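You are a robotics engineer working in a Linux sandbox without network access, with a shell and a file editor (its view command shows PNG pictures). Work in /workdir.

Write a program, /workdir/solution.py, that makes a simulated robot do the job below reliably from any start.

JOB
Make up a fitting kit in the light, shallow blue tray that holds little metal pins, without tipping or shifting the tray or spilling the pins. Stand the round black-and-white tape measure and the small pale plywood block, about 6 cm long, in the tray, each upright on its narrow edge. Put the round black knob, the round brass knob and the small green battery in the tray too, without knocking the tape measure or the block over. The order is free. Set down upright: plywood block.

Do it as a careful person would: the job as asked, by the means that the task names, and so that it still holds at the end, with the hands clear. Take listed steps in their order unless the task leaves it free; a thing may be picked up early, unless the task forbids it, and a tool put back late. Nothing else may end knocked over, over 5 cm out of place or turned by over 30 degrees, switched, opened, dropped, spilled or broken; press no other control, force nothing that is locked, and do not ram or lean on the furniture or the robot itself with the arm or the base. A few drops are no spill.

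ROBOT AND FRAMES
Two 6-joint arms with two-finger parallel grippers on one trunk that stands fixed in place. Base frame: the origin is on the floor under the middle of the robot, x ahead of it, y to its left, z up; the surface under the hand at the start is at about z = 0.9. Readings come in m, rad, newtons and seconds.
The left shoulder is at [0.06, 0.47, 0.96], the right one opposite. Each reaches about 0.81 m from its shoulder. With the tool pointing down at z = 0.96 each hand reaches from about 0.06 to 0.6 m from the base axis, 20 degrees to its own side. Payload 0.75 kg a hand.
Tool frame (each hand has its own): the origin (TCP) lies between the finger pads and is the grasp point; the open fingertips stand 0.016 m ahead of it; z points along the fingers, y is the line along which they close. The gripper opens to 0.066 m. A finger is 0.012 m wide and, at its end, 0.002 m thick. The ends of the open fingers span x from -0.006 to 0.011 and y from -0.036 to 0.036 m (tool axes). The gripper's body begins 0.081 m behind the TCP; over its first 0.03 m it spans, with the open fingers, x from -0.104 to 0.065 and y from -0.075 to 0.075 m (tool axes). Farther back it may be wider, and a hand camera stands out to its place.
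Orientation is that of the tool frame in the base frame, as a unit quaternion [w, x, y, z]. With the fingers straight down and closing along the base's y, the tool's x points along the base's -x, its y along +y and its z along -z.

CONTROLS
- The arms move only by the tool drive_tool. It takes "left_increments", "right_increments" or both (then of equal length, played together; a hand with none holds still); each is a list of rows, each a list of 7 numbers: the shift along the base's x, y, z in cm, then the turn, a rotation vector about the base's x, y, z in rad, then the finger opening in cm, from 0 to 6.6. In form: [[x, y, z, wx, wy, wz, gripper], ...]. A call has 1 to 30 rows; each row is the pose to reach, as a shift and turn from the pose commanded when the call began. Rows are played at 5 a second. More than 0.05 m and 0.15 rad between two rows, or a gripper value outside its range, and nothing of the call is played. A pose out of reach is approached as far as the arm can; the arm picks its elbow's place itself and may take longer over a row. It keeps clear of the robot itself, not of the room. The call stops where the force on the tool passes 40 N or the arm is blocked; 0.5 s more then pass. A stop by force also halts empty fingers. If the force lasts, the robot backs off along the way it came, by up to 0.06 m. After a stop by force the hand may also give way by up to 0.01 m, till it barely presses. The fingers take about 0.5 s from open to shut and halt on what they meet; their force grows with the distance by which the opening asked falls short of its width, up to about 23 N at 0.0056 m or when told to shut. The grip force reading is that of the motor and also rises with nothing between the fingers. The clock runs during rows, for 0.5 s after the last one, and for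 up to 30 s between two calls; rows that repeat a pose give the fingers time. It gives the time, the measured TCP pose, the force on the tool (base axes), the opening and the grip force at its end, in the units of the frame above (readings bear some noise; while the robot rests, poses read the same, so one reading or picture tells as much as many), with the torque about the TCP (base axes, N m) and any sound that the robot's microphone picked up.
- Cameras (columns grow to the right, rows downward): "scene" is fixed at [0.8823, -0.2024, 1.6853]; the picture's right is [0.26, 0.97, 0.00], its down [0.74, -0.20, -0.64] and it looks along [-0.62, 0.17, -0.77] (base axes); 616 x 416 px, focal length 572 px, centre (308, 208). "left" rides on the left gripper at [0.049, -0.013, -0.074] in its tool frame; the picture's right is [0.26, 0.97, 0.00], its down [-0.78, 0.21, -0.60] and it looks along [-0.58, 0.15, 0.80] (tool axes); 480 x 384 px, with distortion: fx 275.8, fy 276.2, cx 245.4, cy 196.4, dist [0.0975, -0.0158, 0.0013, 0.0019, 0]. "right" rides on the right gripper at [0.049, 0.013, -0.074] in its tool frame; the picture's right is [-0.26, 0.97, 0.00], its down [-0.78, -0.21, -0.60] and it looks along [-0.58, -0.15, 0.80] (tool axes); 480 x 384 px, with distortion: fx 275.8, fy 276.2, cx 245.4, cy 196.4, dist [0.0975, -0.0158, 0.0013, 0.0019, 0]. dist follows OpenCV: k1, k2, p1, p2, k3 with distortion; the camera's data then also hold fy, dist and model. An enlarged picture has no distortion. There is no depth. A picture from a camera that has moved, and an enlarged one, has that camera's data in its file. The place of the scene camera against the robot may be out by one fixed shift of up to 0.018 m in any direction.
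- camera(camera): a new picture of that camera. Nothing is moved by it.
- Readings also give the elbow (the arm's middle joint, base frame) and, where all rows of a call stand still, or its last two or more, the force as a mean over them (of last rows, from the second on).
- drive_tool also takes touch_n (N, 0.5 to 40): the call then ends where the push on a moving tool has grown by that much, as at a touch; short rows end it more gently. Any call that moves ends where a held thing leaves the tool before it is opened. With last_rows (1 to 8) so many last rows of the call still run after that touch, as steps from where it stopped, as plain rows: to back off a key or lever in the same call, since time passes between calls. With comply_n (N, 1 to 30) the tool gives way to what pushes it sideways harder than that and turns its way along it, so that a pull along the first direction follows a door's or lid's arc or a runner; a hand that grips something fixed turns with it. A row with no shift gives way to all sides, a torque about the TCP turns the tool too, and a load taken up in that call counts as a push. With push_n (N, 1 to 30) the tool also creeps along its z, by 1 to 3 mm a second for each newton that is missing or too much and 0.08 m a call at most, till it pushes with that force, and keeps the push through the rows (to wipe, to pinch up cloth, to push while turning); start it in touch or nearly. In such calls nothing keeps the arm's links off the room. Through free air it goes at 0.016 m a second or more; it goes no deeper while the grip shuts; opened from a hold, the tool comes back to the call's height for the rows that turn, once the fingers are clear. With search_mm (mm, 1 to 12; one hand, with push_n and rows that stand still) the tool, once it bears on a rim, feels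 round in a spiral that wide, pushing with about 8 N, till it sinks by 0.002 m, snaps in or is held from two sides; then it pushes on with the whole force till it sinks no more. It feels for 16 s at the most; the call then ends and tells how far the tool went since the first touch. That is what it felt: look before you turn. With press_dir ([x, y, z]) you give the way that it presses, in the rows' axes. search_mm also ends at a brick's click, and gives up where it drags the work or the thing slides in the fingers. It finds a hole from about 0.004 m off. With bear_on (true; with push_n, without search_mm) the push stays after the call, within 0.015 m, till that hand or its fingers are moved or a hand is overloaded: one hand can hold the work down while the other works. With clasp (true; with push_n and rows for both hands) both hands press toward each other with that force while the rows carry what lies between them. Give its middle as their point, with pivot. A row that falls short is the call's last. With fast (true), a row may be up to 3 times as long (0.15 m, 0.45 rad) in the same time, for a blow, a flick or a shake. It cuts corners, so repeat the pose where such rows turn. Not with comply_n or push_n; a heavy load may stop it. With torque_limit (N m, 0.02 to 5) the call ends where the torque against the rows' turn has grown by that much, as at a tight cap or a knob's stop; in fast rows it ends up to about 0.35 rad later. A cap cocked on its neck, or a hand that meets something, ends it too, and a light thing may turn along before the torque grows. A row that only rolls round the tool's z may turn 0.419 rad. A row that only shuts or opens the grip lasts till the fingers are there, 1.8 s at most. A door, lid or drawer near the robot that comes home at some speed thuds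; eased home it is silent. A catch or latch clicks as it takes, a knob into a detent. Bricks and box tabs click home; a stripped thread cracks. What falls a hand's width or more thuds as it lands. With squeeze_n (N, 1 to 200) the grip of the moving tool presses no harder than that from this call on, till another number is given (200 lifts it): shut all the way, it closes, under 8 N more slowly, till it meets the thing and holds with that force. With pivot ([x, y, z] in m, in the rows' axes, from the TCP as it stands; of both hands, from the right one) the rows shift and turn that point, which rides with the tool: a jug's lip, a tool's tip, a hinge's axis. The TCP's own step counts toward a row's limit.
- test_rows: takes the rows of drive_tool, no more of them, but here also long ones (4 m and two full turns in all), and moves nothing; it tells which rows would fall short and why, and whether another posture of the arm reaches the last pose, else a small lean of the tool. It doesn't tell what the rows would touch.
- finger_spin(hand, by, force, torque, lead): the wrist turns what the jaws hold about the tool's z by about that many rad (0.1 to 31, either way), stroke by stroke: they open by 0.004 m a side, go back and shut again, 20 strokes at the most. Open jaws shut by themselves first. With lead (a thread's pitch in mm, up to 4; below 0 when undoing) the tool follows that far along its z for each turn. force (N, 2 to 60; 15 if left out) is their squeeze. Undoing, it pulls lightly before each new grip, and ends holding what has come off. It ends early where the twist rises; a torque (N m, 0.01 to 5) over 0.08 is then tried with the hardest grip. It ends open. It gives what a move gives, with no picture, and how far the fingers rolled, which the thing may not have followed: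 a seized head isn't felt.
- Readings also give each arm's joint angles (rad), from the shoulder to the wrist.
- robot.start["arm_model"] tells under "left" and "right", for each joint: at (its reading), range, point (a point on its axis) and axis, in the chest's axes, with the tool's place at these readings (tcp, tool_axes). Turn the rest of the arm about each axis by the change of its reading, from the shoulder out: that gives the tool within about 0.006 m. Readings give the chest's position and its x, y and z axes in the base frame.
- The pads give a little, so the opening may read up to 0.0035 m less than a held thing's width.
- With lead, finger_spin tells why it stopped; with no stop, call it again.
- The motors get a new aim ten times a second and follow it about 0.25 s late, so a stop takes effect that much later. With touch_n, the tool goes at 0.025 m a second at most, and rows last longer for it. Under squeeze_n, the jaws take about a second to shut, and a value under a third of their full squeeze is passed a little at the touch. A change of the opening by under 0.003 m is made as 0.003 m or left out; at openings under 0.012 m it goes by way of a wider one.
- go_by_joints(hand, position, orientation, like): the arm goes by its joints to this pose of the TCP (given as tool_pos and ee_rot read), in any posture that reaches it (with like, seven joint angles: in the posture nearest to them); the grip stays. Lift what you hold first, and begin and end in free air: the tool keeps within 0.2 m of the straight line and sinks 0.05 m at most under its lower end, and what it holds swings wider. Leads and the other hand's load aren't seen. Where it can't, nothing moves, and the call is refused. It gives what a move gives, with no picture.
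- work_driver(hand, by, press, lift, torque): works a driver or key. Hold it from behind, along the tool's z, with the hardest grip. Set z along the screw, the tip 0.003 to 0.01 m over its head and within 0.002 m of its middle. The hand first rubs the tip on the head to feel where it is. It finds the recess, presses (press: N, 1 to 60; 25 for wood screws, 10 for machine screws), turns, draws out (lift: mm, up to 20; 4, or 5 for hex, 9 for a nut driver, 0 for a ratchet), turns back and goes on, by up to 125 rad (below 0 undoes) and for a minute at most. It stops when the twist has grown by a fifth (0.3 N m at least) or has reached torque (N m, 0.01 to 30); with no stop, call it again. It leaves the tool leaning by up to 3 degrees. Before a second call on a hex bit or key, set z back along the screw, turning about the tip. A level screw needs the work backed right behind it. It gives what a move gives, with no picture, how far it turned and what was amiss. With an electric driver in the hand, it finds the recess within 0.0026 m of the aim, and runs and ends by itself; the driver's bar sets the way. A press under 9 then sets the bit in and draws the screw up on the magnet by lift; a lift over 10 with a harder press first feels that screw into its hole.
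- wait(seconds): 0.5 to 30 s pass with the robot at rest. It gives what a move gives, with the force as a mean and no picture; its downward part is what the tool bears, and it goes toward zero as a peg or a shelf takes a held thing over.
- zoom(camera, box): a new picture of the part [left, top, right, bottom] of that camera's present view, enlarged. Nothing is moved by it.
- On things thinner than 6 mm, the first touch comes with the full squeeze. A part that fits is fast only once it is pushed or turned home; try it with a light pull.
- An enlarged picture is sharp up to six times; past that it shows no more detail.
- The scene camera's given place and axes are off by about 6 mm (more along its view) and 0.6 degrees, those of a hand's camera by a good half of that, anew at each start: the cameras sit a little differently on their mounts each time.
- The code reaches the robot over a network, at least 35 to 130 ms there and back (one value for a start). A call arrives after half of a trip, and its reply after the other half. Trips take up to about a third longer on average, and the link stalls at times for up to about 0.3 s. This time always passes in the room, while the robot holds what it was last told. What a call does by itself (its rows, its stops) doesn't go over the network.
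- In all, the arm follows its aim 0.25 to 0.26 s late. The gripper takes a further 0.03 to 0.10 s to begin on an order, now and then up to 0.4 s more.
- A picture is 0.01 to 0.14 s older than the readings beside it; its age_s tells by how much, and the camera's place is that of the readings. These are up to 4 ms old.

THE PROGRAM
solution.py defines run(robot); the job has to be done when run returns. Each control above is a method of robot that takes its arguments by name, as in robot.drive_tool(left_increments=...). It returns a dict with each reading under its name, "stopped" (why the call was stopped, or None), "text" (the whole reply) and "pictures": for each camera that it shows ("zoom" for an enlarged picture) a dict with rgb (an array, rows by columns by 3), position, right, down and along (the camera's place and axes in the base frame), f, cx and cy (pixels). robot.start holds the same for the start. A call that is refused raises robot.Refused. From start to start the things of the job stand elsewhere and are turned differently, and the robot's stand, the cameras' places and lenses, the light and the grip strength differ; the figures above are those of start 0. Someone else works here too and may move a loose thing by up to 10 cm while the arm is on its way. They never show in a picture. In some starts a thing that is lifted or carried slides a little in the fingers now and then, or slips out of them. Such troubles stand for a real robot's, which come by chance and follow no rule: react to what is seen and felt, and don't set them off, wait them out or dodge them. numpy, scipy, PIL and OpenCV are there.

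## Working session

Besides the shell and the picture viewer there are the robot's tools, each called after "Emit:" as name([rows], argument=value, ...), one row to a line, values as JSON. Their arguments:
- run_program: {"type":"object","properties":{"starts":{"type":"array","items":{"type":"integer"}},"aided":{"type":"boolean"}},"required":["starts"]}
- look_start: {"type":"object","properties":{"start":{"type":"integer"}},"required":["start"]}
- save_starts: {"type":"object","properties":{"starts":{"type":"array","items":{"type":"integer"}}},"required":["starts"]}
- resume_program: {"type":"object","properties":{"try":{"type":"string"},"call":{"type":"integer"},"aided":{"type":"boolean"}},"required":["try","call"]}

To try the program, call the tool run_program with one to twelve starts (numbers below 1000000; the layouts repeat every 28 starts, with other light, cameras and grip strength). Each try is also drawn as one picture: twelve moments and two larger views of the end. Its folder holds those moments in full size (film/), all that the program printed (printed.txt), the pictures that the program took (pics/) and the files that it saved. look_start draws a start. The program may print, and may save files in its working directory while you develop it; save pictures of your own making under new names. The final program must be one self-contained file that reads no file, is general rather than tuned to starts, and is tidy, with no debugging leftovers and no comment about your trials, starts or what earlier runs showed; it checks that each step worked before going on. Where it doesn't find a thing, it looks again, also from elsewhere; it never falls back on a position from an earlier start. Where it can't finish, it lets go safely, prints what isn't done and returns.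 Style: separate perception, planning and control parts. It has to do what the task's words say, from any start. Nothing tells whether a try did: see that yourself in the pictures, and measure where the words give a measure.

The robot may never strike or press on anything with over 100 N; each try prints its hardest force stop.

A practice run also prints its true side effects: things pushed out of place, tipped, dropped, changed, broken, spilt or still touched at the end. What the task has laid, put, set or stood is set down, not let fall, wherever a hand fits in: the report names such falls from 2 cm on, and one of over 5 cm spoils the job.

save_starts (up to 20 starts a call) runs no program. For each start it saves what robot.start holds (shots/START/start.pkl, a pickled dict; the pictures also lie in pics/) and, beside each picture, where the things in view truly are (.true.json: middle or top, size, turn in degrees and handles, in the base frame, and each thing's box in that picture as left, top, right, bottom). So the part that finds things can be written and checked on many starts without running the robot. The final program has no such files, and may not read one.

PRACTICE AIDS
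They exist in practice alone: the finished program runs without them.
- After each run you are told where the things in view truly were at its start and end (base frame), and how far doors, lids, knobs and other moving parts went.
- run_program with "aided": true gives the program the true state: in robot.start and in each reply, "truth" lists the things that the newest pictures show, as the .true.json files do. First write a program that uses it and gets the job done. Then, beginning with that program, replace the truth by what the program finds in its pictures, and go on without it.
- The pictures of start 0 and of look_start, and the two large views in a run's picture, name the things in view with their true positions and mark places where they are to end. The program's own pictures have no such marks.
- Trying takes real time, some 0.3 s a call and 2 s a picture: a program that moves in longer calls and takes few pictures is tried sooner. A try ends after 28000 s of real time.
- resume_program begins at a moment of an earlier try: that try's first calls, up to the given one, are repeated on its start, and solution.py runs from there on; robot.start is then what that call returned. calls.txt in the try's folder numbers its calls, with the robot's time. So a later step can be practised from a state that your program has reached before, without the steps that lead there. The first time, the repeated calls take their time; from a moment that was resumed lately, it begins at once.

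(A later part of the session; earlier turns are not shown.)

```bash
cd /workdir && cat src/50_plan.py
```

```text
# ======================================================================================
# Planning, part 1: clearances, grips and paths.
# Everything on the bench counts as a column, so a pose that is clear can be left straight up.
# Choices are ranked by a cost in which 1 is a slight risk and NO_GO or more rules them out.
# ======================================================================================

NO_GO = 100.0
STOPOVER_COST = 1.5
CLUTTER_HEIGHT = 24 * MM  # of the boards and other flat things that lie about
TALLEST = 70 * MM
HEADROOM = 22 * MM  # under a load, which may slide down in the fingers
HOVER = RIM_HEIGHT + 15 * MM
SIDE_PLAY = 5 * MM  # between each open finger and the thing
LEANS = np.arange(-35, 56, 5) * DEG
STRETCHED = 0.75  # with less bend (rad) in the elbow, the arm is hard to steer


def risk(gap):
    return np.where(gap > 1 * MM, 8 * np.exp(-np.abs(gap) / (2.5 * MM)), NO_GO - gap / MM)


def least_gap(beside, above):
    return np.where((beside > 0) & (above > 0), np.hypot(beside, above), np.maximum(beside, above)).min(-1)


def gap_to_thing(points, shape, pose):
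    local = (points - pose[..., None, :3, 3]) @ pose[..., :3, :3]
    return least_gap(shape.flat_distance(local), local[..., 2] - shape.high[2])


def gap_to_tray(points, tray_pose, inside):
    margin = tray_margin(tray_pose, points)
    return least_gap(margin if inside else -margin - WALL, points[..., 2] - BENCH_Z - RIM_HEIGHT)


BODY_POINTS = 42


def hand_points(hand, opening):
    """Points that outline the hand in the tool's frame: first the body's, then the fingers'."""
    rail, _, camera, housing = ((part.corners.min(0), part.corners.max(0)) for part in HAND_BODIES[hand].parts)
    body = [grid(*map(np.linspace, high, low, counts))
            for (low, high), counts in ((rail, (3, 7, 1)), (camera, (2, 3, 2)), (housing, (3, 3, 1)))]
    blade = finger_pair(opening).parts[2].corners
    finger = np.vstack([*(np.linspace(blade[k], blade[k + 4], 11 if k % 2 else 5) for k in range(4)),
                        grid([30 * MM], [opening / 2, opening / 2 + 24 * MM], [-32 * MM])])
    return np.vstack([*body, finger, finger * [1, -1, 1]])


@dataclass(eq=False)
class Grip:
    """A way to hold a shape: the tool's pose and the open hand's outline, both in the shape's frame."""
    hand: str
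    shape: Shape
    pose: np.ndarray
    points: np.ndarray
    width: float
    cost: float

    @property
    def opening(self):
        return min(self.width + 2 * SIDE_PLAY, FULL_OPENING)

    def backed_off(self, share=1.0):
        """The tool's pose drawn back along the fingers; at a share of 1 they are well above the thing."""
        distance = (self.shape.high[2] - self.pose[2, 3] + 34 * MM) / max(-self.pose[2, 2], 0.7)
        return shifted(self.pose, -self.pose[:3, 2] * distance * share)

    @property
    def swept(self):
        """The hand's outline on its way in along the fingers."""
        return np.vstack([self.points + (self.backed_off(share) - self.pose)[:3, 3] for share in (0, 0.3, 0.65, 1)])

    def moved(self, pose):
        return replace(self, pose=pose @ self.pose, points=transform(pose, self.points))


@cache
def grips_on(shape):
    """Grips that close level across the shape, with every lean about the line of closing.
    Unless the hand leans so far that it needs the height, they go deep, which leaves the thing room to slide."""
    grips = []
    for quarter in {ROUND: [0], 1: [0, 2], 2: [0, 1, 2, 3]}[shape.symmetry]:
        across = 1 - quarter % 2
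        width, hold = 2 * shape.high[across], shape.hold * (np.arange(3) != across)
        if width < FULL_OPENING - 5 * MM:
            for hand in HANDS:
                points = hand_points(hand, min(width + 2 * SIDE_PLAY, FULL_OPENING))
                for lean, axes in zip(LEANS, tool_axes(quarter * np.pi / 2, LEANS)):
                    depth = np.interp(lean, [35 * DEG, 45 * DEG], [7 * MM, 0])
                    hold[2] = max(shape.hold[2] - depth, 14 * MM, shape.high[2] - 24 * MM)
                    pose = make_pose(hold - axes @ PAD, axes)
                    cost = 0.8 * (lean - 5 * DEG) ** 2 + max(width - 40 * MM, 0) / (8 * MM)
                    grips.append(Grip(hand, shape, pose, transform(pose, points), width, cost))
    return grips


def resting_pose(thing):
    """The thing's pose, made level unless it is plainly tilted."""
    if tilt_of(thing.pose) > 10 * DEG:
        return thing.pose
    axes = turn_about(2, yaw_of(thing.pose))
    return make_pose(transform(thing.pose, thing.shape.hold[None])[0] - axes @ thing.shape.hold, axes)


def plan_path(survey, hand, start, goal, points, obstacles, least_height):
    """Tool poses that lead from above the start to above the goal, as low as the obstacles allow.
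    The wrist swings about the shoulder, on one of several arcs."""
    shoulder, hand_length = survey.kinematics[hand].shoulder, survey.kinematics[hand].hand
    ends = np.array([start, goal])
    wrists = ends[:, :3, 3] - ends[:, :3, 2] * hand_length - shoulder
    yaws = bearing(wrists) + wrapped(yaw_of(ends) - bearing(wrists))
    leans = turn_about(2, -yaws) @ ends[:, :3, :3]
    shares, radii, bearings, heights, yaws = np.linspace(*np.c_[[0, 1], length(wrists[:, :2]), bearing(wrists), ends[:, 2, 3], yaws], 61).T
    axes = turn_about(2, yaws) @ [rotation(share * rotation_vector(leans[1] @ leans[0].T)) @ leans[0] for share in shares]
    for height, beside, above in ((least_height, 18 * MM, HEADROOM), (RIM_HEIGHT, 14 * MM, 17 * MM), (RIM_HEIGHT, 4 * MM, 10 * MM)):
        paths = []
        for bulge in np.array([0, -30, 30, -60, 60, -100, 100, -150]) * MM:
            outward = (radii + bulge * np.sin(np.pi * shares))[:, None] * np.c_[np.cos(bearings), np.sin(bearings)]
            poses = make_pose(np.c_[shoulder[:2] + outward + axes[:, :2, 2] * hand_length, heights], axes)
            swept = transform(poses, points)
            ground = np.full(swept.shape[:2], BENCH_Z + height)
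            for thing in obstacles:
                over = thing.shape.flat_distance(transform(inverse(level_pose(thing.middle, yaw_of(thing.pose))), swept)) < beside
                ground[over] = np.maximum(ground[over], transform(thing.pose, thing.shape.corners)[:, 2].max())
            needed = ndimage.maximum_filter1d(heights + np.maximum(ground + above - swept[..., 2], 0).max(1), 3)
            poses[:, 2, 3] = np.minimum(np.maximum.accumulate(needed), np.maximum.accumulate(needed[::-1])[::-1])
            joints = survey.joints_for(hand, poses)
            if survey.kinematics[hand].slack(joints).min() > -0.06 and np.abs(np.diff(joints, axis=0)).max() < 0.4:
                paths.append((poses[:, 2, 3].max() + 0.1 * abs(bulge), poses))
        if paths:
            return min(paths, key=lambda path: path[0])[1]
    return None


def viewing_poses(survey, hand, target):
    """Tool poses within reach, well above the bench, from which the target shows between the open fingers."""
    eye = survey.mounts[hand][:3, 3]
    sight = np.array([12, 0, 16]) * MM - eye
    turns, leans, distances = grid(np.arange(-75, 76, 15) * DEG, np.arange(-20, 36, 7) * DEG, np.arange(0.22, 0.37, 0.03)).T
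    axes = tool_axes(bearing(target - survey.kinematics[hand].shoulder) + turns, leans)
    poses = make_pose(target - (axes @ (eye + distances[:, None] * sight / length(sight))[..., None])[..., 0], axes)
    easy = (survey.slack(hand, poses) > 0.1) & (survey.bend(hand, poses) > STRETCHED)
    return poses[easy & (poses[:, 2, 3] > BENCH_Z + 0.125) & (poses[:, 0, 3] > 0.22)]


def most_telling(survey, hand, poses, tray, pins):
    """The viewing pose that would tell most about the arm's errors and about the unseen part of the tray's floor."""
    unseen = pins.cells[::4, ::4][pins.seen[::4, ::4] == 0]
    worths = []
    for pose, joints in zip(poses, survey.joints_for(hand, poses)):
        eye = transform(inverse(tray.pose) @ pose, survey.mounts[hand][None, :3, 3])[0]
        noise = np.repeat([1 * MM, 0.4 * DEG], 3) * (length(eye) / 0.25) ** 2
        doubt = survey.doubt((hand, joints), tray.stay) / np.outer(noise, noise)
        worths.append(np.linalg.slogdet(np.eye(6) + doubt)[1] + 0.01 * (TRAY_WALLS.entry(eye, unseen) > 1).sum())
    return poses[np.argmax(worths)]


# ======================================================================================
# Planning, part 2: where in the tray each thing goes, in which grip and in what order.
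# ======================================================================================

@dataclass(eq=False)
class Transfer:
    """One pick and place. The grip refers to `frame`, a pose within the thing's frame as it rests now."""
    thing: Thing
    frame: np.ndarray
    grip: Grip
    target: np.ndarray
    into_tray: bool

    @property
    def source(self):
        return resting_pose(self.thing) @ self.frame


class Spots:
    """Ways to set one thing down: for each a grip, a pose, a cost and the outline of hand and thing."""

    def __init__(self, shape, grips, poses, costs):
        self.shape, self.grips, self.poses, self.costs = shape, grips, poses, costs
        outlines = np.array([np.vstack([grip.points, shape.ground_plan()]) for grip in grips_on(shape)])
        self.points = transform(poses, outlines[grips]).astype(np.float32)


@dataclass(eq=False)
class Step:
    """One thing's part in a layout, which is a list of steps in their order."""
    thing: Thing
    grip: Grip
    pose: np.ndarray
    cost: float


class LayoutSearch:
    """Looks for an order, and for each thing a grip and a pose in the tray, that all go together.
    A thing that has no place is left out."""

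    def __init__(self, planner, things):
        self.planner, self.things, self.random = planner, things, planner.random
        self.fixed = [other for other in planner.lookout.resting() if other not in things]
        self.pick_costs = {thing: planner.pick_costs(thing) for thing in things}
        self.stopovers = {thing: planner.stopovers(thing, thing.shape) for thing in things}

    def total(self, layout):
        return sum(step.cost for step in layout) + NO_GO * (len(self.things) - len(layout))

    def grip_costs(self, thing, later=()):
        """What it costs to get the thing into each grip, at once or after a stopover, while the later things still wait."""
        counted = [True] + [other in self.fixed or other in later for other in self.planner.lookout.resting(thing)]
        return np.minimum(self.pick_costs[thing][counted].sum(0).min(1), [cost for cost, _ in self.stopovers[thing]])

    def transfer_for(self, step):
        """The transfer that takes this step, or the stopover that has to come before it."""
        index = grips_on(step.thing.shape).index(step.grip)
        costs = self.pick_costs[step.thing].sum(0)[index]
        detour_cost, detour = self.stopovers[step.thing][index]
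        if detour_cost < costs.min():
            return detour
        return Transfer(step.thing, step.thing.shape.like_turns[costs.argmin()], step.grip, step.pose, True)

    def spots(self, thing, poses, chance):
        return self.planner.spots_among(thing, poses, self.fixed, self.grip_costs(thing), chance)

    def improve(self, order, spots, chosen, chances):
        """Move each thing in turn to its best spot among the others, by less and less chance."""
        for chance in chances:
            layout = []
            for rank, thing in enumerate(order):
                own = spots[thing]
                costs = own.costs + self.grip_costs(thing, order[rank + 1:])[own.grips]
                for step in layout:
                    costs += risk(gap_to_thing(own.points, step.thing.shape, np.float32(step.pose)))
                    costs += 0.15 * (step.thing.must_stand and not thing.must_stand)
                hindrance = sum(risk(gap_to_thing(spots[other].points[chosen[other]], thing.shape, np.float32(own.poses)))
                                for other in order[rank + 1:] if other in chosen)
                best = chosen[thing] = np.argmin(costs + hindrance - chance * self.random.gumbel(size=len(costs)))
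                layout.append(Step(thing, grips_on(thing.shape)[own.grips[best]], own.poses[best], costs[best]))
        return layout

    def refined(self, layout, shift, turn):
        spots = {step.thing: self.spots(step.thing, self.planner.scattered(step.pose, 150, shift, turn), 0.3) for step in layout}
        chosen = {step.thing: np.abs((spots[step.thing].poses - step.pose) * [1, 1, 1, 30]).sum((1, 2)).argmin()
                  for step in layout if len(spots[step.thing].costs)}
        return self.improve(list(chosen), spots, chosen, (0.1, 0, 0, 0))

    def best(self, earlier):
        """The earlier layout, adjusted, if it still serves; else the best of it and of many new drafts."""
        kept = self.refined(earlier, 4 * MM, 8 * DEG)
        if self.total(kept) < min(sum(step.cost for step in earlier) + 1, NO_GO):
            return kept
        spots = {}
        for thing in self.things:
            places = self.random.uniform(-1, 1, (20000, 3)) * [*(TRAY_HALF - 15 * MM), np.pi]
            poses = level_pose(np.c_[places[:, :2], np.full(len(places), FLOOR_HEIGHT)], places[:, 2])
            spots[thing] = self.spots(thing, self.planner.lookout.tray.pose @ poses, 1.0)
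        things = [thing for thing in self.things if len(spots[thing].costs)]
        drafts = [self.improve(list(self.random.permutation(things)), spots, {}, (1.0, 0.4, 0, 0)) for _ in range(len(things) ** 3 + 2)]
        for count, shift, turn in ((8, 7 * MM, 14 * DEG), (3, 4 * MM, 8 * DEG)):
            drafts = [self.refined(draft, shift, turn) for draft in sorted(drafts, key=self.total)[:count]]
        return min([kept, *drafts], key=self.total)


class Planner:
    def __init__(self, survey, lookout):
        self.survey, self.lookout = survey, lookout
        self.random = np.random.default_rng(0)
        self.layout = []

    def reach_cost(self, hand, poses):
        kinematics = self.survey.kinematics[hand]
        down, hovering = (self.survey.joints_for(hand, shifted(poses, height * UP)) for height in (0, HOVER))
        slack = np.minimum(kinematics.slack(down), kinematics.slack(hovering))
        stretch = np.interp(kinematics.bend(hovering), [0.3, 0.45, STRETCHED + 0.05], [3, 0.5, 0])
        return np.where(slack > 0, 1.5 * np.exp(-np.abs(slack) / 0.06) + stretch, NO_GO)

    def hand_cost(self, grip, poses, inside, obstacles):
        """The cost of having the open hand in this grip, for each of these poses of the thing."""
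        costs = self.reach_cost(grip.hand, poses @ grip.pose)
        usable = costs < NO_GO
        points = transform(poses[usable], grip.points)
        costs[usable] += (risk(gap_to_tray(points, self.lookout.tray.pose, inside))
                          + np.interp(points[:, :BODY_POINTS, 2].min(1) - BENCH_Z - CLUTTER_HEIGHT,
                                      np.array([-16, -15, 0, 4, 10]) * MM, [NO_GO, 12, 6, 1, 0])
                          + sum(risk(gap_to_thing(points, other.shape, other.pose)) for other in obstacles))
        return costs

    def pick_costs(self, thing):
        """For each grip and each turn at which the thing looks the same, the cost of picking it up:
        first by itself, and then what each of the other things adds to that."""
        obstacles = self.lookout.resting(thing)
        poses, inside = resting_pose(thing) @ thing.shape.like_turns, tray_margin(self.lookout.tray.pose, thing.middle) > 0
        costs = []
        for grip in grips_on(thing.shape):
            approach = transform(poses, grip.swept)
            twist = self.survey.joints_for(grip.hand, poses @ grip.pose)[:, 5]
            costs.append([self.hand_cost(grip, poses, inside, ()) + 0.03 * twist ** 2
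                          + NO_GO * (self.survey.slack(grip.hand, poses @ grip.backed_off()) < 0),
                          *(risk(gap_to_thing(approach, other.shape, other.pose) - 2 * MM) for other in obstacles)])
        return np.swapaxes(costs, 0, 1)

    def pin_room(self, shape, poses):
        """How far the shape's foot is from the nearest pin; negative if it covers one."""
        foot = shape.ground_plan(PIN_HEIGHT)
        return (self.lookout.pins.room(self.lookout.tray.pose, transform(poses, foot)) - depth_within(foot, foot)).min(-1)

    def footing_cost(self, thing, poses, obstacles):
        """The cost of the thing's resting at these poses in the tray. Only what can't topple may lie on pins."""
        shape = thing.shape
        points = transform(poses, shape.ground_plan())
        on_pins = NO_GO if thing.must_stand else 4.0 if shape.symmetry == ROUND or shape.high[2] > 2 * shape.high[1] else 0.7
        return (np.minimum(risk(self.pin_room(shape, poses) + 0.9 * MM), on_pins)
                + risk(tray_margin(self.lookout.tray.pose, points).min(-1))
                + sum(risk(gap_to_thing(points, other.shape, other.pose)) for other in obstacles))

    def luckiest(self, costs, count, chance):
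        """The indices of about the cheapest, with a chance for others."""
        ranks = np.argsort(costs - chance * self.random.gumbel(size=len(costs)))[:count]
        return ranks[costs[ranks] < NO_GO]

    def spots_among(self, thing, poses, obstacles, grip_costs, chance):
        footing = self.footing_cost(thing, poses, obstacles)
        kept = self.luckiest(footing, 900, 2 * chance)
        grips = np.flatnonzero(grip_costs < NO_GO)
        costs = np.array([footing[kept] + grip.cost + self.hand_cost(grip, poses[kept], True, obstacles)
                          for grip in np.array(grips_on(thing.shape))[grips]]).reshape(len(grips), len(kept))
        rows, columns = np.divmod(self.luckiest((costs + grip_costs[grips, None]).ravel(), 900, chance), max(len(kept), 1))
        return Spots(thing.shape, grips[rows], poses[kept[columns]], costs[rows, columns])

    def scattered(self, pose, count, shift, turn):
        """The level pose itself, and others around it."""
        steps = self.random.normal(size=(count, 3)) * self.random.random((count, 1)) * (np.arange(count) > 0)[:, None]
        return level_pose(pose[:3, 3] + steps * [shift, shift, 0], yaw_of(pose) + steps[:, 2] * turn)

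    def bench_places(self, thing, shape):
        """Poses on the free bench, among the places where things have stood or nearer the robot, and their costs."""
        lookout = self.lookout
        known = np.vstack([transform(lookout.tray.pose, TRAY_WALLS.corners), *(stay.pose[:3, 3] for stay in self.survey.stays)])
        known = np.vstack([known, known - [0.1, 0, 0]])
        places = self.random.uniform([*known[:, :2].min(0), BENCH_Z], [*known[:, :2].max(0), BENCH_Z], (8000, 3))
        places = places[depth_within(known, places) > 0]
        poses = level_pose(places, self.random.uniform(-np.pi, np.pi, len(places)))
        points = transform(poses, shape.ground_plan())
        room = np.maximum(lookout.bench.room(np.eye(4), points), 25 * MM - thing.shape.flat_distance(transform(inverse(thing.pose), points)))
        costs = (risk(room.min(-1) / 2 - 3 * MM) + risk(gap_to_tray(points, lookout.tray.pose, False) / 3)
                 + sum(risk(gap_to_thing(points, other.shape, other.pose) / 3) for other in lookout.resting(thing))
                 + 2 * length(places - thing.middle) + 2 * length(places - lookout.tray.middle) + 2 * length(places[:, :2]))
        kept = self.luckiest(costs, 600, 0.5)
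        return poses[kept], costs[kept]

    def stopovers(self, thing, shape):
        """For each grip on the shape: the cost of getting the thing into it by way of a free place on the bench,
        and the transfer to that place. If the shape is the upright stance of a thing that lies, this stands it up."""
        others, (poses, costs) = self.lookout.resting(thing), self.bench_places(thing, shape)
        frame = np.eye(4) if shape is thing.shape else thing.shape.upright
        firsts, arrivals = [], []
        for grip, picks in zip(grips_on(thing.shape), self.pick_costs(thing).sum(0)):
            grip = replace(grip.moved(inverse(frame)), shape=shape)
            if picks.min() < NO_GO and grip.pose[2, 2] < -0.55:
                firsts.append((thing.shape.like_turns[picks.argmin()] @ frame, grip))
                arrivals.append(STOPOVER_COST + costs + picks.min() + grip.cost + self.hand_cost(grip, poses, False, others))
        if not np.size(arrivals):
            return [(NO_GO, None)] * len(grips_on(shape))
        options = []
        for grip in grips_on(shape):
            totals = arrivals + self.hand_cost(replace(grip, points=grip.swept), poses, False, others)
            first, place = np.unravel_index(totals.argmin(), totals.shape)
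            options.append((totals.min(), Transfer(thing, *firsts[first], poses[place], False)))
        return options

    def next_transfer(self, things):
        """What to do next toward having these things in the tray; None if nothing can be done for any."""
        things = [thing for thing in things if grips_on(thing.shape)]
        fallen = [thing for thing in things if thing.must_stand and thing.shape is not thing.stances[0]]
        for thing in fallen:
            cost, transfer = min(self.stopovers(thing, thing.stances[0]), key=lambda option: option[0])
            if cost < NO_GO:
                return transfer
        search = LayoutSearch(self, [thing for thing in things if thing not in fallen])
        self.layout = search.best([step for step in self.layout if step.thing in search.things])
        return search.transfer_for(self.layout[0]) if self.layout else None

    def landing(self, transfer, load_pose):
        """The tool's pose for setting the load down at or near the target, as it sits in the fingers now:
        level if the arm can manage that, else on an edge. None if it can't be done there."""
        grip, others = transfer.grip, self.lookout.resting()
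        poses = self.scattered(transfer.target, 200, 4 * MM, 6 * DEG)
        costs = length(poses[:, :3, 3] - transfer.target[:3, 3]) / (4 * MM) + np.abs(wrapped(yaw_of(poses) - yaw_of(poses[0]))) / (8 * DEG)
        if transfer.into_tray:
            costs += self.footing_cost(transfer.thing, poses, others)
            poses[:, 2, 3] += PIN_HEIGHT * (self.pin_room(grip.shape, poses) < 0.5 * MM)
        else:
            costs += sum(risk(gap_to_thing(transform(poses, grip.shape.ground_plan()), other.shape, other.pose)) for other in others)
        slide = inverse(grip.pose @ load_pose)
        options = []
        for swing in np.linspace(0, 1, 5)[:, None] * rotation_vector(slide[:3, :3].T):
            tilt = make_pose(-(grip.shape.corners @ rotation(swing)[2]).min() * UP, rotation(swing))
            held = grip.moved(tilt @ slide)
            held = held.moved(make_pose(max(1.5 * MM - held.points[:, 2].min(), 0) * UP))
            totals = costs + (length(swing) / (6 * DEG)) ** 2 + self.hand_cost(held, poses, transfer.into_tray, others)
            options.append((totals.min(), poses[totals.argmin()] @ held.pose))
        cost, pose = min(options, key=lambda option: option[0])
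        return pose if cost < NO_GO else None
```

```bash
cd /workdir/work && python summ.py '011_start46' 2>&1 | cut -c1-200 | head -50; python summ.py '011_start47' 2>&1 | cut -c1-200 | head -40; python summ.py '011_start52' 2>&1 | cut -c1-200 | head -40; cat ana.py | head -80
```

```text
011_start46 
   #69 brs r25 c[0.6,1.7,1.6,2.5,1.6] w29.2 -plyr98 drop[0 0 2]t1>1 #110:BRS[0,0,-2,0,-1] 
   #124 bat l35 c[1.7,1.6,2.5,1.6] w24.8 drop[1 0 0]t0>0 
   #204 bat l35 c[1.7,1.5,2.5,1.6] w24.8 drop[ 0 0 -1]t0>0 #248:BAT[1,0,-2,-1,0] 
   #262 blk r10 c[1.5,2.5,1.6] w28.4 drop[0 0 0]t0>0 
   #318 ply l45 c[2.5,1.5] w16.9 drop[0 0 0]t0>0 
   #369 tape r40 c[1.6] w31.7 drop[0 0 0]t0>0 #410:TAPE[-1,0,-4,0,1]
011_start47 
   #68 blk r35 c[0.8,2.7,3.0,3.7,2.8] w29.2 drop[0 0 1]t26>26 #126:BLK[-1,-18,-5,0,48] -blks139 #144:search(blk,True,1) 
   #147 brs r30 c[5.1,3.1,2.4,2.7] #156:BRS[69,29,0,0,0] -brss158 -brsr158 -brss165 #167:search(brs,True,0) 
   #171 brs r30 c[4.8,3.0,2.5,2.6] w28.7 #213:TRAY[2,2,0,0,0] drop[1 0 0]t0>0 #214:BLK[2,1,0,0,0] 
   #230 bat l30 c[3.1,2.5,2.7] w25.0 drop[0 0 1]t1>1 
   #293 tape r55 c[2.5,3.1] w31.6 drop[0 0 0]t1>1 
   #347 ply l45 c[3.0] w16.8 drop[1 0 2]t0>0 #385:PLY[-1,0,-2,0,0]
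011_start52 
   #64 bat l0 c[0.8,1.5,1.2,0.3,1.8] w24.8 drop[0 0 0]t1>1 
   #116 blk r15 c[1.5,1.4,0.4,1.9] #130:BLK[79,88,-3,0,70] w0.0 #137:slide[-311,474,96]t70 -blks144 #149:search(blk,True,1) 
   #152 blk r35 c[5.0,1.0,1.4,0.4] #153:slide[284,-563,-105]t70 #161:slide[-27,0,-37]t70 #166:slide[4,-1,-42]t70 #167:slide[-3,1,-14]t70 w29.7 drop[0 0 0]t73>73 #193:BLK[7,1,-3,0,-3] 
   #207 brs r25 c[1.0,1.3,0.4] w27.7 drop[0 0 0]t0>0 
   #260 ply l45 c[1.3,0.4] w16.8 drop[0 0 0]t1>1 
   #313 tape r15 c[0.3] w31.7 drop[ 0 -1 1]t0>1
from lib import *
run=sys.argv[1]; lo=float(sys.argv[2]) if len(sys.argv)>2 else 0; hi=float(sys.argv[3]) if len(sys.argv)>3 else 1e9
show=set((sys.argv[4] if len(sys.argv)>4 else 'truth,transfer,release,open,track,search,load').split(','))
L=loadq(run); T={}; t=0; n=0; TT={}
SN={'tray':'tray','tape measure':'tape','black knob':'blk','brass knob':'brs','plywood block':'ply','battery':'bat'}
for name,k,o in L:
    if name!='note':
        n+=1; t=o.get('time_s',t)
    on=lo<=n-1<=hi
    for x in o.get('truth',[]):
        if x['name'] in NAMES and 'centre' in x:
            nm=NAMES[x['name']]; v=np.array([*np.array(x['centre'])*1000,x.get('yaw',0),x.get('tilt',0)])
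            if nm in T and np.abs(v-T[nm]).max()>0.9 and on and 'truth' in show: print(f'#{n-1} TRUE {nm}',v,'d',v-T[nm])
            if nm not in T or np.abs(v-T[nm]).max()>0.9: T[nm]=v
            TT[nm]=tpose(x)
    if name=='drive_tool' and on and 'drive' in show:
        h='left' if 'left_increments' in k else 'right'
        print(f'#{n-1} drive',h,len(k[h+'_increments']),np.array(o[h+'_tool_pos'])*1000,np.array(o[h+'_wrist_force']),o[h+'_width'],o['stopped'])
    if name in('camera','zoom') and on and 'pic' in show: print(f'#{n-1}',name,k)
    if name=='note' and on and k['tag'] in show:
        g=k['tag']
        if g=='transfer': print(f'#{n-1} TRANSFER',k['name'],k['hand'],'into' if k['into'] else 'STOPOVER','src',k['source'][:3,3]*1000,'tgt',k['target'][:3,3]*1000,round(yaw_of(k['target'])/DEG),'lean',round(np.arccos(-k['grip'][2,2])/DEG))
        elif g in('release','load'):
            P=k['tool']@k['load']; print(f'#{n-1}',g,k['name'],P[:3,3]*1000,'mid',transform(P,SH[k['name']].middle[None])[0]*1000,'tilt',round(tilt_of(P)/DEG,1),'w',round(k['width']*1000,1), 'slide',twist_between(l0,k['load'])*[1e3,1e3,1e3,57,57,57] if g=='load' else '')
        elif g=='load0': l0=k['load']
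        elif g=='open': print(f'#{n-1} open',k['hand'],round(k['to']*1000,1),round(k['width']*1000,1))
        elif g=='move': print(f'#{n-1} move',k['hand'],k['speed'],k['pose'][:3,3]*1000,'err',k['err']*[1e3,1e3,1e3,57,57,57])
        elif g=='track': print(f'#{n-1} track',k['hand'],'moved',k['moved'],' '.join(f"{SN[a]}{'' if c else '?'}{s or ''}{(P[:3,3]-TT[a][:3,3])*1000}" for a,(s,P,c) in k['est'].items() if a in TT))
        elif g=='search': print(f'#{n-1} search',k['name'],k['ok'],k['est'] and (k['est'][0],k['est'][1][:3,3]*1000))
        elif g=='confirm': print(f'#{n-1} confirm',k['name'],k['cam'],k['ok'])
    if name=='note' and k['tag']=='load0': l0=k['load']
if 'time' in show:
    import collections; R=collections.defaultdict(list)
    for name,k,o in L:
        if '_real' in k: R[name].append(k['_real'])
    print({a:(len(b),round(sum(b))) for a,b in R.items()})
```

```bash
cd /workdir/work && python ana.py ../runs/011_start46 120 250 truth,transfer,release,open,move,load 2>&1 | cut -c1-180 | head -90
```

```text
#124 TRANSFER battery left into src [401.8 257.3 900. ] tgt [526.5 -15.8 903.4] -34 lean 35
#125 move left 0.16 [ 381.4  262.  1011.1] err [2.  2.1 0.9 0.1 0.3 0.1]
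#133 move left 0.05 [380.  257.4 949.5] err [ 0.3 -2.5 -1.1  0.1 -0.1 -0.4]
#136 open left 40.0 40.0
#137 move left 0.04 [383.1 259.4 941.4] err [-0.8 -0.1 -3.1  0.1  0.2  0.2]
#138 move left 0.04 [385.1 259.2 945.4] err [ 1.1 -0.4  0.9  0.  -0.2  0.2]
#139 move left 0.05 [396.3 259.2 926.7] err [-0.2  1.1  0.3  0.2  0.3 -0. ]
#140 move left 0.02 [400.3 258.3 920.7] err [-0.5  0.7  0.3  0.   0.1  0.2]
#141 TRUE battery [405. 259. 909.  -7.   0.] d [0. 0. 1. 0. 0.]
#141 open left 0 24.8
#142 TRUE battery [405. 258. 958.  -7.   0.] d [ 0. -1. 49.  0.  0.]
#142 move left 0.05 [400.7 256.7 971.4] err [-0.1 -1.   0.3 -0.1 -0.  -0.2]
#144 load battery [402.1 256.6 950. ] mid [402.1 256.6 958.4] tilt 0.1 w 24.8 slide [ 0.2  0.1  0.2 -0.1  0.  -0.1]
#145 TRUE battery [407. 258. 966.  -7.   0.] d [2. 0. 8. 0. 0.]
#145 move left 0.05 [402.  256.8 979. ] err [ 1.3  0.1  0.5  0.1 -0.3 -0. ]
#146 TRUE battery [524. -12. 988. -34.   1.] d [ 117. -270.   22.  -27.    1.]
#147 TRUE battery [527. -15. 970. -35.   0.] d [  3.  -3. -18.  -1.  -1.]
#147 move left 0.12 [523.8 -14.3 980.7] err [-1.6  0.8  2.3  0.1 -0.3 -0.3]
#149 load battery [524.7 -15.4 959.3] mid [524.6 -15.3 967.7] tilt 0.2 w 24.8 slide [ 0.1 -0.5 -0.1  0.3  0.  -0.1]
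#155 TRUE battery [527. -15. 970. -34.   0.] d [0. 0. 0. 1. 0.]
#156 TRUE battery [529. -14. 962. -34.   0.] d [ 2.  1. -8.  0.  0.]
#156 move left 0.04 [525.6 -13.4 973.6] err [-0.2  1.4  0.9  0.2  0.1 -0.2]
#157 TRUE battery [528. -15. 958. -34.   0.] d [-1. -1. -4.  0.  0.]
#157 move left 0.04 [525.6 -14.1 969. ] err [-0.1  0.7 -3.7  0.1  0.2  0.1]
#158 TRUE battery [529. -16. 959. -34.   0.] d [ 1. -1.  1.  0.  0.]
#158 move left 0.04 [526.1 -15.4 970.7] err [ 0.3 -0.6 -2.   0.3  0.1 -0.4]
#159 TRUE battery [528. -14. 918. -34.   1.] d [ -1.   2. -41.   0.   1.]
#159 move left 0.05 [524.8 -13.3 928.6] err [ -1.    1.5 -11.    0.8   0.5  -0.3]
#160 TRUE battery [528. -14. 968. -34.   1.] d [ 0.  0. 50.  0.  0.]
#160 move left 0.05 [525.7 -13.4 979.4] err [ 0.9 -0.   0.6 -0.1  0.   0.2]
#161 TRUE battery [527. -18. 969. -34.   0.] d [-1. -4.  1.  0. -1.]
#161 move left 0.12 [524.  -16.8 980.6] err [-1.8 -2.   2.2  0.1 -0.2  0.2]
#162 TRUE battery [527. -18. 970. -34.   0.] d [0. 0. 1. 0. 0.]
#163 load battery [524.8 -18.  959.3] mid [524.8 -17.9 967.7] tilt 0.2 w 24.8 slide [-0.1 -0.2  0.   0.2  0.   0. ]
#170 TRUE battery [529. -15. 960. -34.   0.] d [  2.   3. -10.   0.   0.]
#170 move left 0.04 [525.7 -14.4 972.2] err [-0.1  0.3 -0.5  0.1  0.4 -0. ]
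#171 TRUE battery [529. -14. 918. -34.   1.] d [  0.   1. -42.   0.   1.]
#171 move left 0.05 [525.6 -13.  928.7] err [ -0.2   1.6 -10.9   0.5   0.4   0.1]
#172 TRUE battery [528. -14. 972. -34.   0.] d [-1.  0. 54.  0. -1.]
#172 move left 0.05 [524.7 -13.2 983.2] err [-0.9 -0.2  4.5 -0.4  0.  -0.3]
#173 TRUE battery [508.  33. 979. -30.   1.] d [-20.  47.   7.   4.   1.]
#174 TRUE battery [406. 258. 967.  -7.   0.] d [-102.  225.  -12.   23.   -1.]
#174 move left 0.12 [401.4 256.9 980.1] err [ 0.8 -1.1  1.7 -0.1  0.  -0.4]
#175 TRUE battery [406. 259. 967.  -7.   0.] d [0. 1. 0. 0. 0.]
#176 TRUE battery [407. 259. 967.  -7.   0.] d [1. 0. 0. 0. 0.]
#176 load battery [403.  256.7 958.5] mid [403.  256.7 966.9] tilt 0.1 w 24.8 slide [-0.1  0.5  0.3 -0.3 -0.   0.1]
#183 TRUE battery [405. 259. 958.  -7.   0.] d [-2.  0. -9.  0.  0.]
#183 move left 0.04 [400.9 257.2 971.2] err [ 0.6 -0.4 -0.8 -0.  -0.1  0.1]
#184 TRUE battery [404. 259. 919.  -7.   0.] d [ -1.   0. -39.   0.   0.]
#184 move left 0.05 [399.6 257.5 931.7] err [-0.7 -0.1  0.4  0.1 -0.  -0.1]
#186 load battery [400.9 257.5 910.3] mid [400.9 257.5 918.7] tilt 0.2 w 24.8 slide [ 0.1  0.2 -0.2 -0.1  0.  -0. ]
#187 TRUE battery [404. 259. 914.  -7.   0.] d [ 0.  0. -5.  0.  0.]
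#187 move left 0.04 [400.  258.2 926.3] err [-0.4  0.8  0.1  0.3 -0.1 -0.1]
#188 TRUE battery [404. 258. 909.  -7.   0.] d [ 0. -1. -5.  0.  0.]
#188 move left 0.02 [399.6 257.7 921.1] err [-0.9  0.2  1.4 -0.1  0.  -0.4]
#189 TRUE battery [405. 258. 909.  -7.   0.] d [1. 0. 0. 0. 0.]
#189 move left 0.02 [401.4 256.8 921.1] err [ 0.9 -0.6  4.4 -0.2 -0.5 -0.4]
#189 release battery [402.9 256.7 899.7] mid [402.8 256.7 908.1] tilt 0.6 w 24.8 slide 
#190 TRUE battery [406. 258. 909.  -7.   0.] d [1. 0. 0. 0. 0.]
#191 TRUE battery [406. 258. 908.  -7.   0.] d [ 0.  0. -1.  0.  0.]
#191 open left 36.8 37.1
#192 move left 0.05 [400.8 256.9 947.2] err [ 0.3 -0.6  1.9 -0.1 -0.4 -0. ]
#193 move left 0.05 [ 400.4  257.9 1010.1] err [-0.4  1.  -0.1 -0.  -0.1 -0.1]
#194 move left 0.16 [ 299.9  600.6 1120.4] err [-0.   0.6  0.3  0.2 -0.2 -0.3]
#195 open left 66.0 65.9
#204 TRANSFER battery left into src [402.8 256.7 900. ] tgt [526.5 -15.9 903.4] -34 lean 35
#205 move left 0.16 [ 380.   259.  1008.6] err [-0.4 -0.4 -1.6  0.2  0.1 -0.1]
#213 move left 0.05 [379.4 259.9 950.4] err [-0.7  0.1  0.5 -0.1  0.1  0. ]
#216 open left 40.0 40.0
#217 move left 0.04 [383.7 258.1 944. ] err [-0.6 -1.2 -0.1 -0.1 -0.2  0.1]
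#218 move left 0.04 [384.6 259.8 943.6] err [ 0.3  0.6 -0.5 -0.1  0.   0.3]
#219 move left 0.05 [397.6 256.1 925.9] err [ 0.6 -1.6 -0.1 -0.2 -0.1  0.1]
#220 move left 0.02 [401.3 257.1 921. ] err [ 0.1 -0.1  1.1 -0.2 -0.1 -0.1]
#221 TRUE battery [405. 259. 909.  -7.   0.] d [-1.  1.  1.  0.  0.]
#221 open left 0 24.8
#222 TRUE battery [405. 260. 958.  -7.   0.] d [ 0.  1. 49.  0.  0.]
#222 move left 0.05 [400.1 259.1 970. ] err [-1.3  0.7 -1.3 -0.2  0.3  0.1]
#224 load battery [401.3 258.9 948.7] mid [401.4 258.9 957.1] tilt 0.4 w 24.8 slide [-0.3  0.1 -0.4 -0.1  0.   0.1]
#225 TRUE battery [405. 260. 966.  -7.   0.] d [0. 0. 8. 0. 0.]
#225 move left 0.05 [400.4 258.9 979. ] err [ 0.3 -0.1  0.6  0.1 -0.  -0.1]
#226 TRUE battery [526. -11. 988. -34.   1.] d [ 121. -271.   22.  -27.    1.]
#227 TRUE battery [526. -15. 973. -34.   0.] d [  0.  -4. -15.   0.  -1.]
#227 move left 0.12 [522.7 -14.2 984.5] err [-2.7  1.   6.2 -0.4 -0.2 -0. ]
#229 load battery [523.9 -15.5 963. ] mid [523.9 -15.4 971.4] tilt 0.6 w 24.8 slide [-0.  -0.4  0.3  0.2  0.  -0. ]
#236 TRUE battery [527. -14. 966. -34.   0.] d [ 1.  1. -7.  0.  0.]
#236 move left 0.04 [524.1 -12.4 977.6] err [-1.2  2.4  1.1 -0.1  0.1  0.1]
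#237 TRUE battery [528. -15. 972. -34.   0.] d [ 1. -1.  6.  0.  0.]
#237 move left 0.04 [525.3 -13.9 983.4] err [-0.   0.9  6.9 -0.3 -0.2  0. ]
#238 TRUE battery [528. -15. 967. -34.   0.] d [ 0.  0. -5.  0.  0.]
#238 move left 0.04 [525.2 -14.5 978. ] err [-0.1  0.3  1.5 -0.1  0.1 -0.1]
```

```bash
cd /workdir/work && python ana.py ../runs/011_start47 66 146 truth,transfer,release,open,move,load 2>&1 | cut -c1-180 | head -60; echo; python ana.py ../runs/011_start52 114 152 truth,transfer,release,open,move,load,pic,confirm 2>&1 | cut -c1-180 | head -70
```

```text
#68 TRANSFER black knob right into src [ 411.9 -269.1  900. ] tgt [537.1 -20.  903.2] 47 lean 35
#69 move right 0.16 [ 382.8 -272.2 1008.3] err [ 1.  -0.8 -1.8 -0.2  0.3 -0.1]
#77 move right 0.05 [ 382.5 -269.4  964.5] err [-0.8  0.9 -1.4  0.1  0.4 -0. ]
#80 open right 46.0 46.0
#81 move right 0.04 [ 387.4 -270.9  955.6] err [-1.5 -1.2 -2.  -0.2  0.1  0.2]
#82 move right 0.04 [ 388.8 -269.9  957.4] err [-0.  -0.2 -0.3 -0.1  0.3 -0.2]
#83 move right 0.05 [ 407.2 -267.5  934. ] err [ 1.1  1.   1.1  0.2 -0.1 -0.1]
#84 move right 0.02 [ 411.8 -268.2  924.1] err [-0.  -0.2 -0.7  0.1  0.1 -0. ]
#85 open right 0 29.2
#86 TRUE black knob [ 411. -272.  961.  149.   34.] d [-1. -1. 45. -9. 34.]
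#86 move right 0.05 [ 411.4 -269.7  973.9] err [-0.7 -1.  -0.2 -0.   0.2 -0.3]
#88 load black knob [ 420.8 -269.1  947.2] mid [ 411.9 -269.6  960.5] tilt 33.8 w 29.5 slide [ -5.4   0.1   6.7   0.2 -33.8   0.1]
#89 TRUE black knob [ 412. -271.  980.  150.   34.] d [ 1.  1. 19.  1.  0.]
#89 move right 0.05 [ 411.6 -268.5  993.1] err [0.2 1.2 0.4 0.2 0.  0.2]
#90 TRUE black knob [ 524.  -43.  981. -168.   27.] d [ 112.  228.    1. -318.   -7.]
#91 TRUE black knob [ 531.  -28.  977. -165.   26.] d [ 7. 15. -4.  3. -1.]
#91 move right 0.12 [533.2 -24.1 990. ] err [-0.1  0.1 -1.8 -0.   0.1  0.1]
#92 TRUE black knob [ 532.  -28.  975. -165.   26.] d [ 1.  0. -2.  0.  0.]
#93 TRUE black knob [ 532.  -28.  973. -165.   26.] d [ 0.  0. -2.  0.  0.]
#93 load black knob [538.2 -18.6 960.8] mid [533.5 -23.7 975.2] tilt 25.5 w 29.5 slide [-1.1 -0.   2.1  0.  -0.1  0.1]
#94 TRUE black knob [ 532.  -28.  972. -165.   26.] d [ 0.  0. -1.  0.  0.]
#100 TRUE black knob [ 531.  -30.  957. -164.   25.] d [ -1.  -2. -15.   1.  -1.]
#100 move right 0.04 [532.7 -25.7 969.9] err [  0.7  -0.4 -12.1  -1.    0.7  -0.1]
#101 TRUE black knob [ 530.  -28.  973. -164.   26.] d [-1.  2. 16.  0.  1.]
#101 move right 0.04 [531.6 -24.5 985.5] err [-0.3  0.9  3.6  0.1 -0.   0. ]
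#102 TRUE black knob [ 528.  -30.  963. -164.   25.] d [ -2.  -2. -10.   0.  -1.]
#102 move right 0.04 [530.3 -26.6 975.4] err [-1.7 -1.2 -6.6 -0.5  0.4 -0. ]
#103 TRUE black knob [ 530.  -28.  970. -165.   26.] d [ 2.  2.  7. -1.  1.]
#103 move right 0.04 [531.9 -24.7 983.2] err [-0.1  0.7  1.2  0.3 -0.1 -0. ]
#104 TRUE black knob [ 530.  -31.  924. -164.   25.] d [  0.  -3. -46.   1.  -1.]
#104 move right 0.05 [531.6 -27.2 935.5] err [ -0.3  -1.8 -10.4  -0.9   0.6  -0.2]
#105 TRUE black knob [ 530.  -31.  978. -164.   25.] d [ 0.  0. 54.  0.  0.]
#105 move right 0.05 [531.8 -27.3 990.7] err [ 0.2 -0.1 -2.2 -0.2  0.1 -0.3]
#106 TRUE black knob [ 531.  -30.  985. -164.   26.] d [1. 1. 7. 0. 1.]
#106 move right 0.12 [532.6 -26.4 997.7] err [ 0.5 -0.9  4.6  0.2 -0.3  0.1]
#108 load black knob [537.6 -20.9 968.6] mid [532.8 -26.  983. ] tilt 26.0 w 29.4 slide [ 0.  -0.  -0.2  0.  -0.1  0. ]
#115 TRUE black knob [ 530.  -30.  979. -164.   26.] d [-1.  0. -6.  0.  0.]
#115 move right 0.04 [532.6 -26.4 991.8] err [ 0.4 -1.   2.2  0.  -0.  -0.1]
#116 TRUE black knob [ 530.  -29.  977. -164.   26.] d [ 0.  1. -2.  0.  0.]
#116 move right 0.04 [531.8 -25.3 989.9] err [-0.4  0.   0.2 -0.1  0.   0.1]
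#117 TRUE black knob [ 529.  -30.  933. -164.   26.] d [ -1.  -1. -44.   0.   0.]
#117 move right 0.05 [530.6 -26.3 944.7] err [-1.5 -1.  -1.  -0.2  0.2  0. ]
#119 load black knob [535.6 -20.8 915.6] mid [531.  -25.8 930.1] tilt 25.4 w 29.4 slide [-0.3  0.   0.1  0.  -0.1 -0. ]
#120 TRUE black knob [ 528.  -29.  929. -164.   26.] d [-1.  1. -4.  0.  0.]
#120 move right 0.04 [530.4 -25.6 941.9] err [-1.6 -0.   1.2  0.1  0.2 -0. ]
#121 TRUE black knob [ 530.  -29.  934. -164.   26.] d [2. 0. 5. 0. 0.]
#121 move right 0.04 [532.  -25.2 945.8] err [-0.   0.4  5.1  0.2 -0.2  0. ]
#122 TRUE black knob [ 530.  -28.  929. -164.   26.] d [ 0.  1. -5.  0.  0.]
#122 move right 0.04 [532.2 -25.  941.2] err [ 0.2  0.6  0.4  0.2 -0.2 -0. ]
#123 TRUE black knob [ 531.  -29.  922. -164.   26.] d [ 1. -1. -7.  0.  0.]
#123 move right 0.02 [532.9 -25.  934. ] err [ 0.9  0.6 -0.2  0.  -0.2 -0.1]
#124 move right 0.02 [533.4 -25.4 935.1] err [ 1.3  0.2  3.8  0.5 -0.5  0. ]
#124 release black knob [538.7 -19.5 906.1] mid [533.9 -24.7 920.5] tilt 26.4 w 29.4 slide 
#125 TRUE black knob [ 531.  -29.  923. -164.   26.] d [0. 0. 1. 0. 0.]
#126 TRUE black knob [530. -47. 918. 150.  74.] d [ -1. -18.  -5. 314.  48.]
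#126 open right 41.2 41.4
#127 move right 0.05 [533.5 -25.8 961.8] err [ 0.5 -0.1  1.9  0.1 -0.2 -0.3]
#129 move right 0.05 [ 534.   -27.7 1014.6] err [ 0.5 -1.9  4.3  0.  -0.2 -0.2]
#132 move right 0.16 [ 299.4 -599.8 1121.5] err [-0.6  0.1  1.7 -0.2 -0.4  0.2]
#133 open right 66.0 66.0

#114 zoom {'camera': 'scene', 'box': [165, 150, 373, 291], '_real': 0.633228063583374}
#115 zoom {'camera': 'scene', 'box': [116, 229, 384, 410], '_real': 0.7333297729492188}
#116 zoom {'camera': 'scene', 'box': [200, 89, 368, 203], '_real': 0.7574610710144043}
#116 TRANSFER black knob right into src [ 486.1 -122.6  900. ] tgt [301.8  53.8 903. ] -87 lean 15
#118 move right 0.16 [ 488.1 -135.7 1009.6] err [-0.8  2.   1.5  0.3 -0.3 -0. ]
#119 camera {'camera': 'right', '_real': 0.6269729137420654}
#120 zoom {'camera': 'scene', 'box': [203, 181, 362, 288], '_real': 0.5814375877380371}
#120 confirm tray scene True
#120 confirm tray right None
#121 zoom {'camera': 'scene', 'box': [201, 117, 313, 193], '_real': 0.6825699806213379}
#121 confirm tape measure scene True
#121 confirm tape measure right True
#122 zoom {'camera': 'scene', 'box': [201, 253, 313, 329], '_real': 1.1316406726837158}
#122 confirm plywood block scene True
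#122 confirm plywood block right None
#123 zoom {'camera': 'scene', 'box': [229, 200, 341, 276], '_real': 0.6029291152954102}
#123 confirm battery scene True
#123 confirm battery right None
#124 zoom {'camera': 'scene', 'box': [207, 84, 319, 160], '_real': 0.559471845626831}
#124 confirm brass knob scene None
#124 confirm brass knob right True
#125 zoom {'camera': 'scene', 'box': [193, 137, 305, 213], '_real': 0.5549337863922119}
#125 confirm black knob scene True
#125 confirm black knob right True
#126 move right 0.05 [ 489.  -136.9  965.5] err [ 0.1  0.1 -0.5  0.   0.1 -0.1]
#127 camera {'camera': 'right', '_real': 0.7687203884124756}
#128 zoom {'camera': 'scene', 'box': [193, 137, 305, 213], '_real': 0.7431633472442627}
#128 confirm black knob scene True
#128 confirm black knob right True
#129 open right 46.0 45.9
#130 TRUE black knob [562. -34. 913. -41.  70.] d [79. 88. -3.  8. 70.]
#130 move right 0.04 [ 489.  -135.2  959.3] err [ 0.4 -0.5  1.8  0.  -0.3 -0.1]
#131 move right 0.05 [ 487.4 -129.5  928.1] err [ 0.  -1.4 -3.9 -0.2  0.4  0. ]
#132 move right 0.02 [ 486.3 -126.2  922.1] err [-0.7 -0.4 -1.5 -0.1  0.2  0.1]
#133 open right 0 0.0
#134 open right 42.0 42.2
#135 move right 0.05 [ 485.6 -126.2 1009.2] err [-1.2 -0.4  1.  -0.1  0.1  0. ]
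#137 move right 0.16 [ 300.6 -599.3 1122.9] err [ 0.6  0.7  3.  -0.2 -0.1  0.1]
#138 open right 66.0 66.0
#139 zoom {'camera': 'scene', 'box': [203, 181, 362, 289], '_real': 0.5526278018951416}
#139 confirm tray scene True
#139 confirm tray None None
#140 zoom {'camera': 'scene', 'box': [201, 117, 313, 193], '_real': 0.7028758525848389}
#140 confirm tape measure scene True
#140 confirm tape measure None None
#141 zoom {'camera': 'scene', 'box': [201, 253, 313, 329], '_real': 0.6099159717559814}
#141 confirm plywood block scene True
#141 confirm plywood block None None
#142 zoom {'camera': 'scene', 'box': [229, 200, 341, 276], '_real': 0.6497061252593994}
#142 confirm battery scene True
#142 confirm battery None None
#143 zoom {'camera': 'scene', 'box': [207, 84, 319, 160], '_real': 0.5911300182342529}
#143 confirm brass knob scene True
#143 confirm brass knob None None
#144 zoom {'camera': 'scene', 'box': [193, 137, 305, 213], '_real': 0.46741724014282227}
#144 confirm black knob scene False
#144 confirm black knob None None
#145 zoom {'camera': 'scene', 'box': [164, 124, 324, 232], '_real': 0.7964398860931396}
#146 zoom {'camera': 'scene', 'box': [158, 161, 270, 237], '_real': 1.3506829738616943}
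#147 zoom {'camera': 'scene', 'box': [159, 160, 271, 236], '_real': 0.8404874801635742}
#148 zoom {'camera': 'scene', 'box': [158, 160, 270, 236], '_real': 0.942763090133667}
#149 zoom {'camera': 'scene', 'box': [159, 160, 271, 236], '_real': 0.7993824481964111}
#150 zoom {'camera': 'scene', 'box': [165, 150, 374, 291], '_real': 0.8767678737640381}
#151 zoom {'camera': 'scene', 'box': [115, 228, 384, 410], '_real': 0.9848403930664062}
#152 zoom {'camera': 'scene', 'box': [199, 88, 368, 202], '_real': 0.9651596546173096}
#152 TRANSFER black knob right into src [565.7 -34.4 900.3] tgt [412.6  85.6 903.3] -146 lean 35
```

```bash
cd /workdir/work && cat lib.py | head -60; cat rec.py | head -120
```

```text
import glob as _g
for _f in sorted(_g.glob('/workdir/src/*.py')): exec(compile(open(_f).read(),_f,'exec'))
from common import loadq,load,sheet,start,truth,allstarts
import pickle,glob,time,sys,os
np.set_printoptions(linewidth=220,suppress=True,precision=1)
def given(p): return make_pose(p['position'],Rotation.from_matrix(np.c_[p['right'],p['down'],p['along']]).as_matrix())
def toolpose(o,h): w,x,y,z=o[h+'_ee_rot']; return make_pose(o[h+'_tool_pos'],Rotation.from_quat([x,y,z,w]).as_matrix())
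NAMES={'hardware tray':'tray','tape measure':'tape measure','black knob':'black knob','cabinet knob':'brass knob','plywood sample':'plywood block','fresh battery':'battery'}
def tpose(t): return make_pose([*t['centre'][:2],t['foot_top_z'][0]],turn_about(2,(t['yaw']+(90 if t['name']=='plywood sample' else 0))*DEG))
def truths(o): return {NAMES[t['name']]:tpose(t) for t in o.get('truth',[]) if t['name'] in NAMES and 'centre' in t}
def draw(view,items,k=1):
    im=np.clip(view.image*[190,178,165],0,255).astype(np.uint8)
    if k!=1: im=cv2.resize(im,None,fx=k,fy=k,interpolation=cv2.INTER_CUBIC)
    for sh,P,c in items:
        for u in view.outline(sh,P,samples=90).pixels: cv2.circle(im,tuple(((u+.5)*k-.5).round().astype(int)),0 if k==1 else 1,c,-1)
    return im
def bench(p):
    x=p['rgb'][::2,::2].reshape(-1,3).astype(float); x=x[(x[:,0]>x[:,2])&(x[:,2]>.65*x[:,0])]; l=x.sum(1); a,b=np.percentile(l,[60,90]); return np.median(x[(l>=a)&(l<=b)],0)
def pair(w):
    return finger_pair(w)
def dview(d):
    v=View(dict(d['pic'],rgb=cv2.imdecode(d['png'],1)),d['bc'],d['pose'])
    if 'mount' in d: v.fixtures=[(pair(d['w']),d['pose']@inverse(d['mount']))]
    return v
SH={'tray':tray_shape(),'tape measure':tape_shape(),'black knob':knob_shape('black'),'brass knob':knob_shape('brass'),'plywood block':block_shape(),'battery':battery_shape()}

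# ---- dev recorder ----
import pickle as _pk, time as _tm
class _Rec:
    def __init__(s, r):
        s._r=r; s.start=r.start; s.Refused=r.Refused; s._f=open('log.pkl','wb'); s._n=0
        s._put('start',{},r.start)
    def _put(s,n,k,o):
        o=dict(o)
        if 'pictures' in o:
            import cv2
            P={}
            for c,p in dict(o['pictures']).items():
                p=dict(p); p['png']=cv2.imencode('.png',p.pop('rgb'))[1]; P[c]=p
            o['pictures']=P
        _pk.dump((n,k,o),s._f); s._f.flush(); s._n+=1
    def note(s,tag,**k): s._put('note',dict(tag=tag,**k),{})
    def __getattr__(s,n):
        f=getattr(s._r,n)
        def g(**k):
            t=_tm.time(); o=f(**k); s._put(n,dict(k,_real=_tm.time()-t),o); return o
        return g
```

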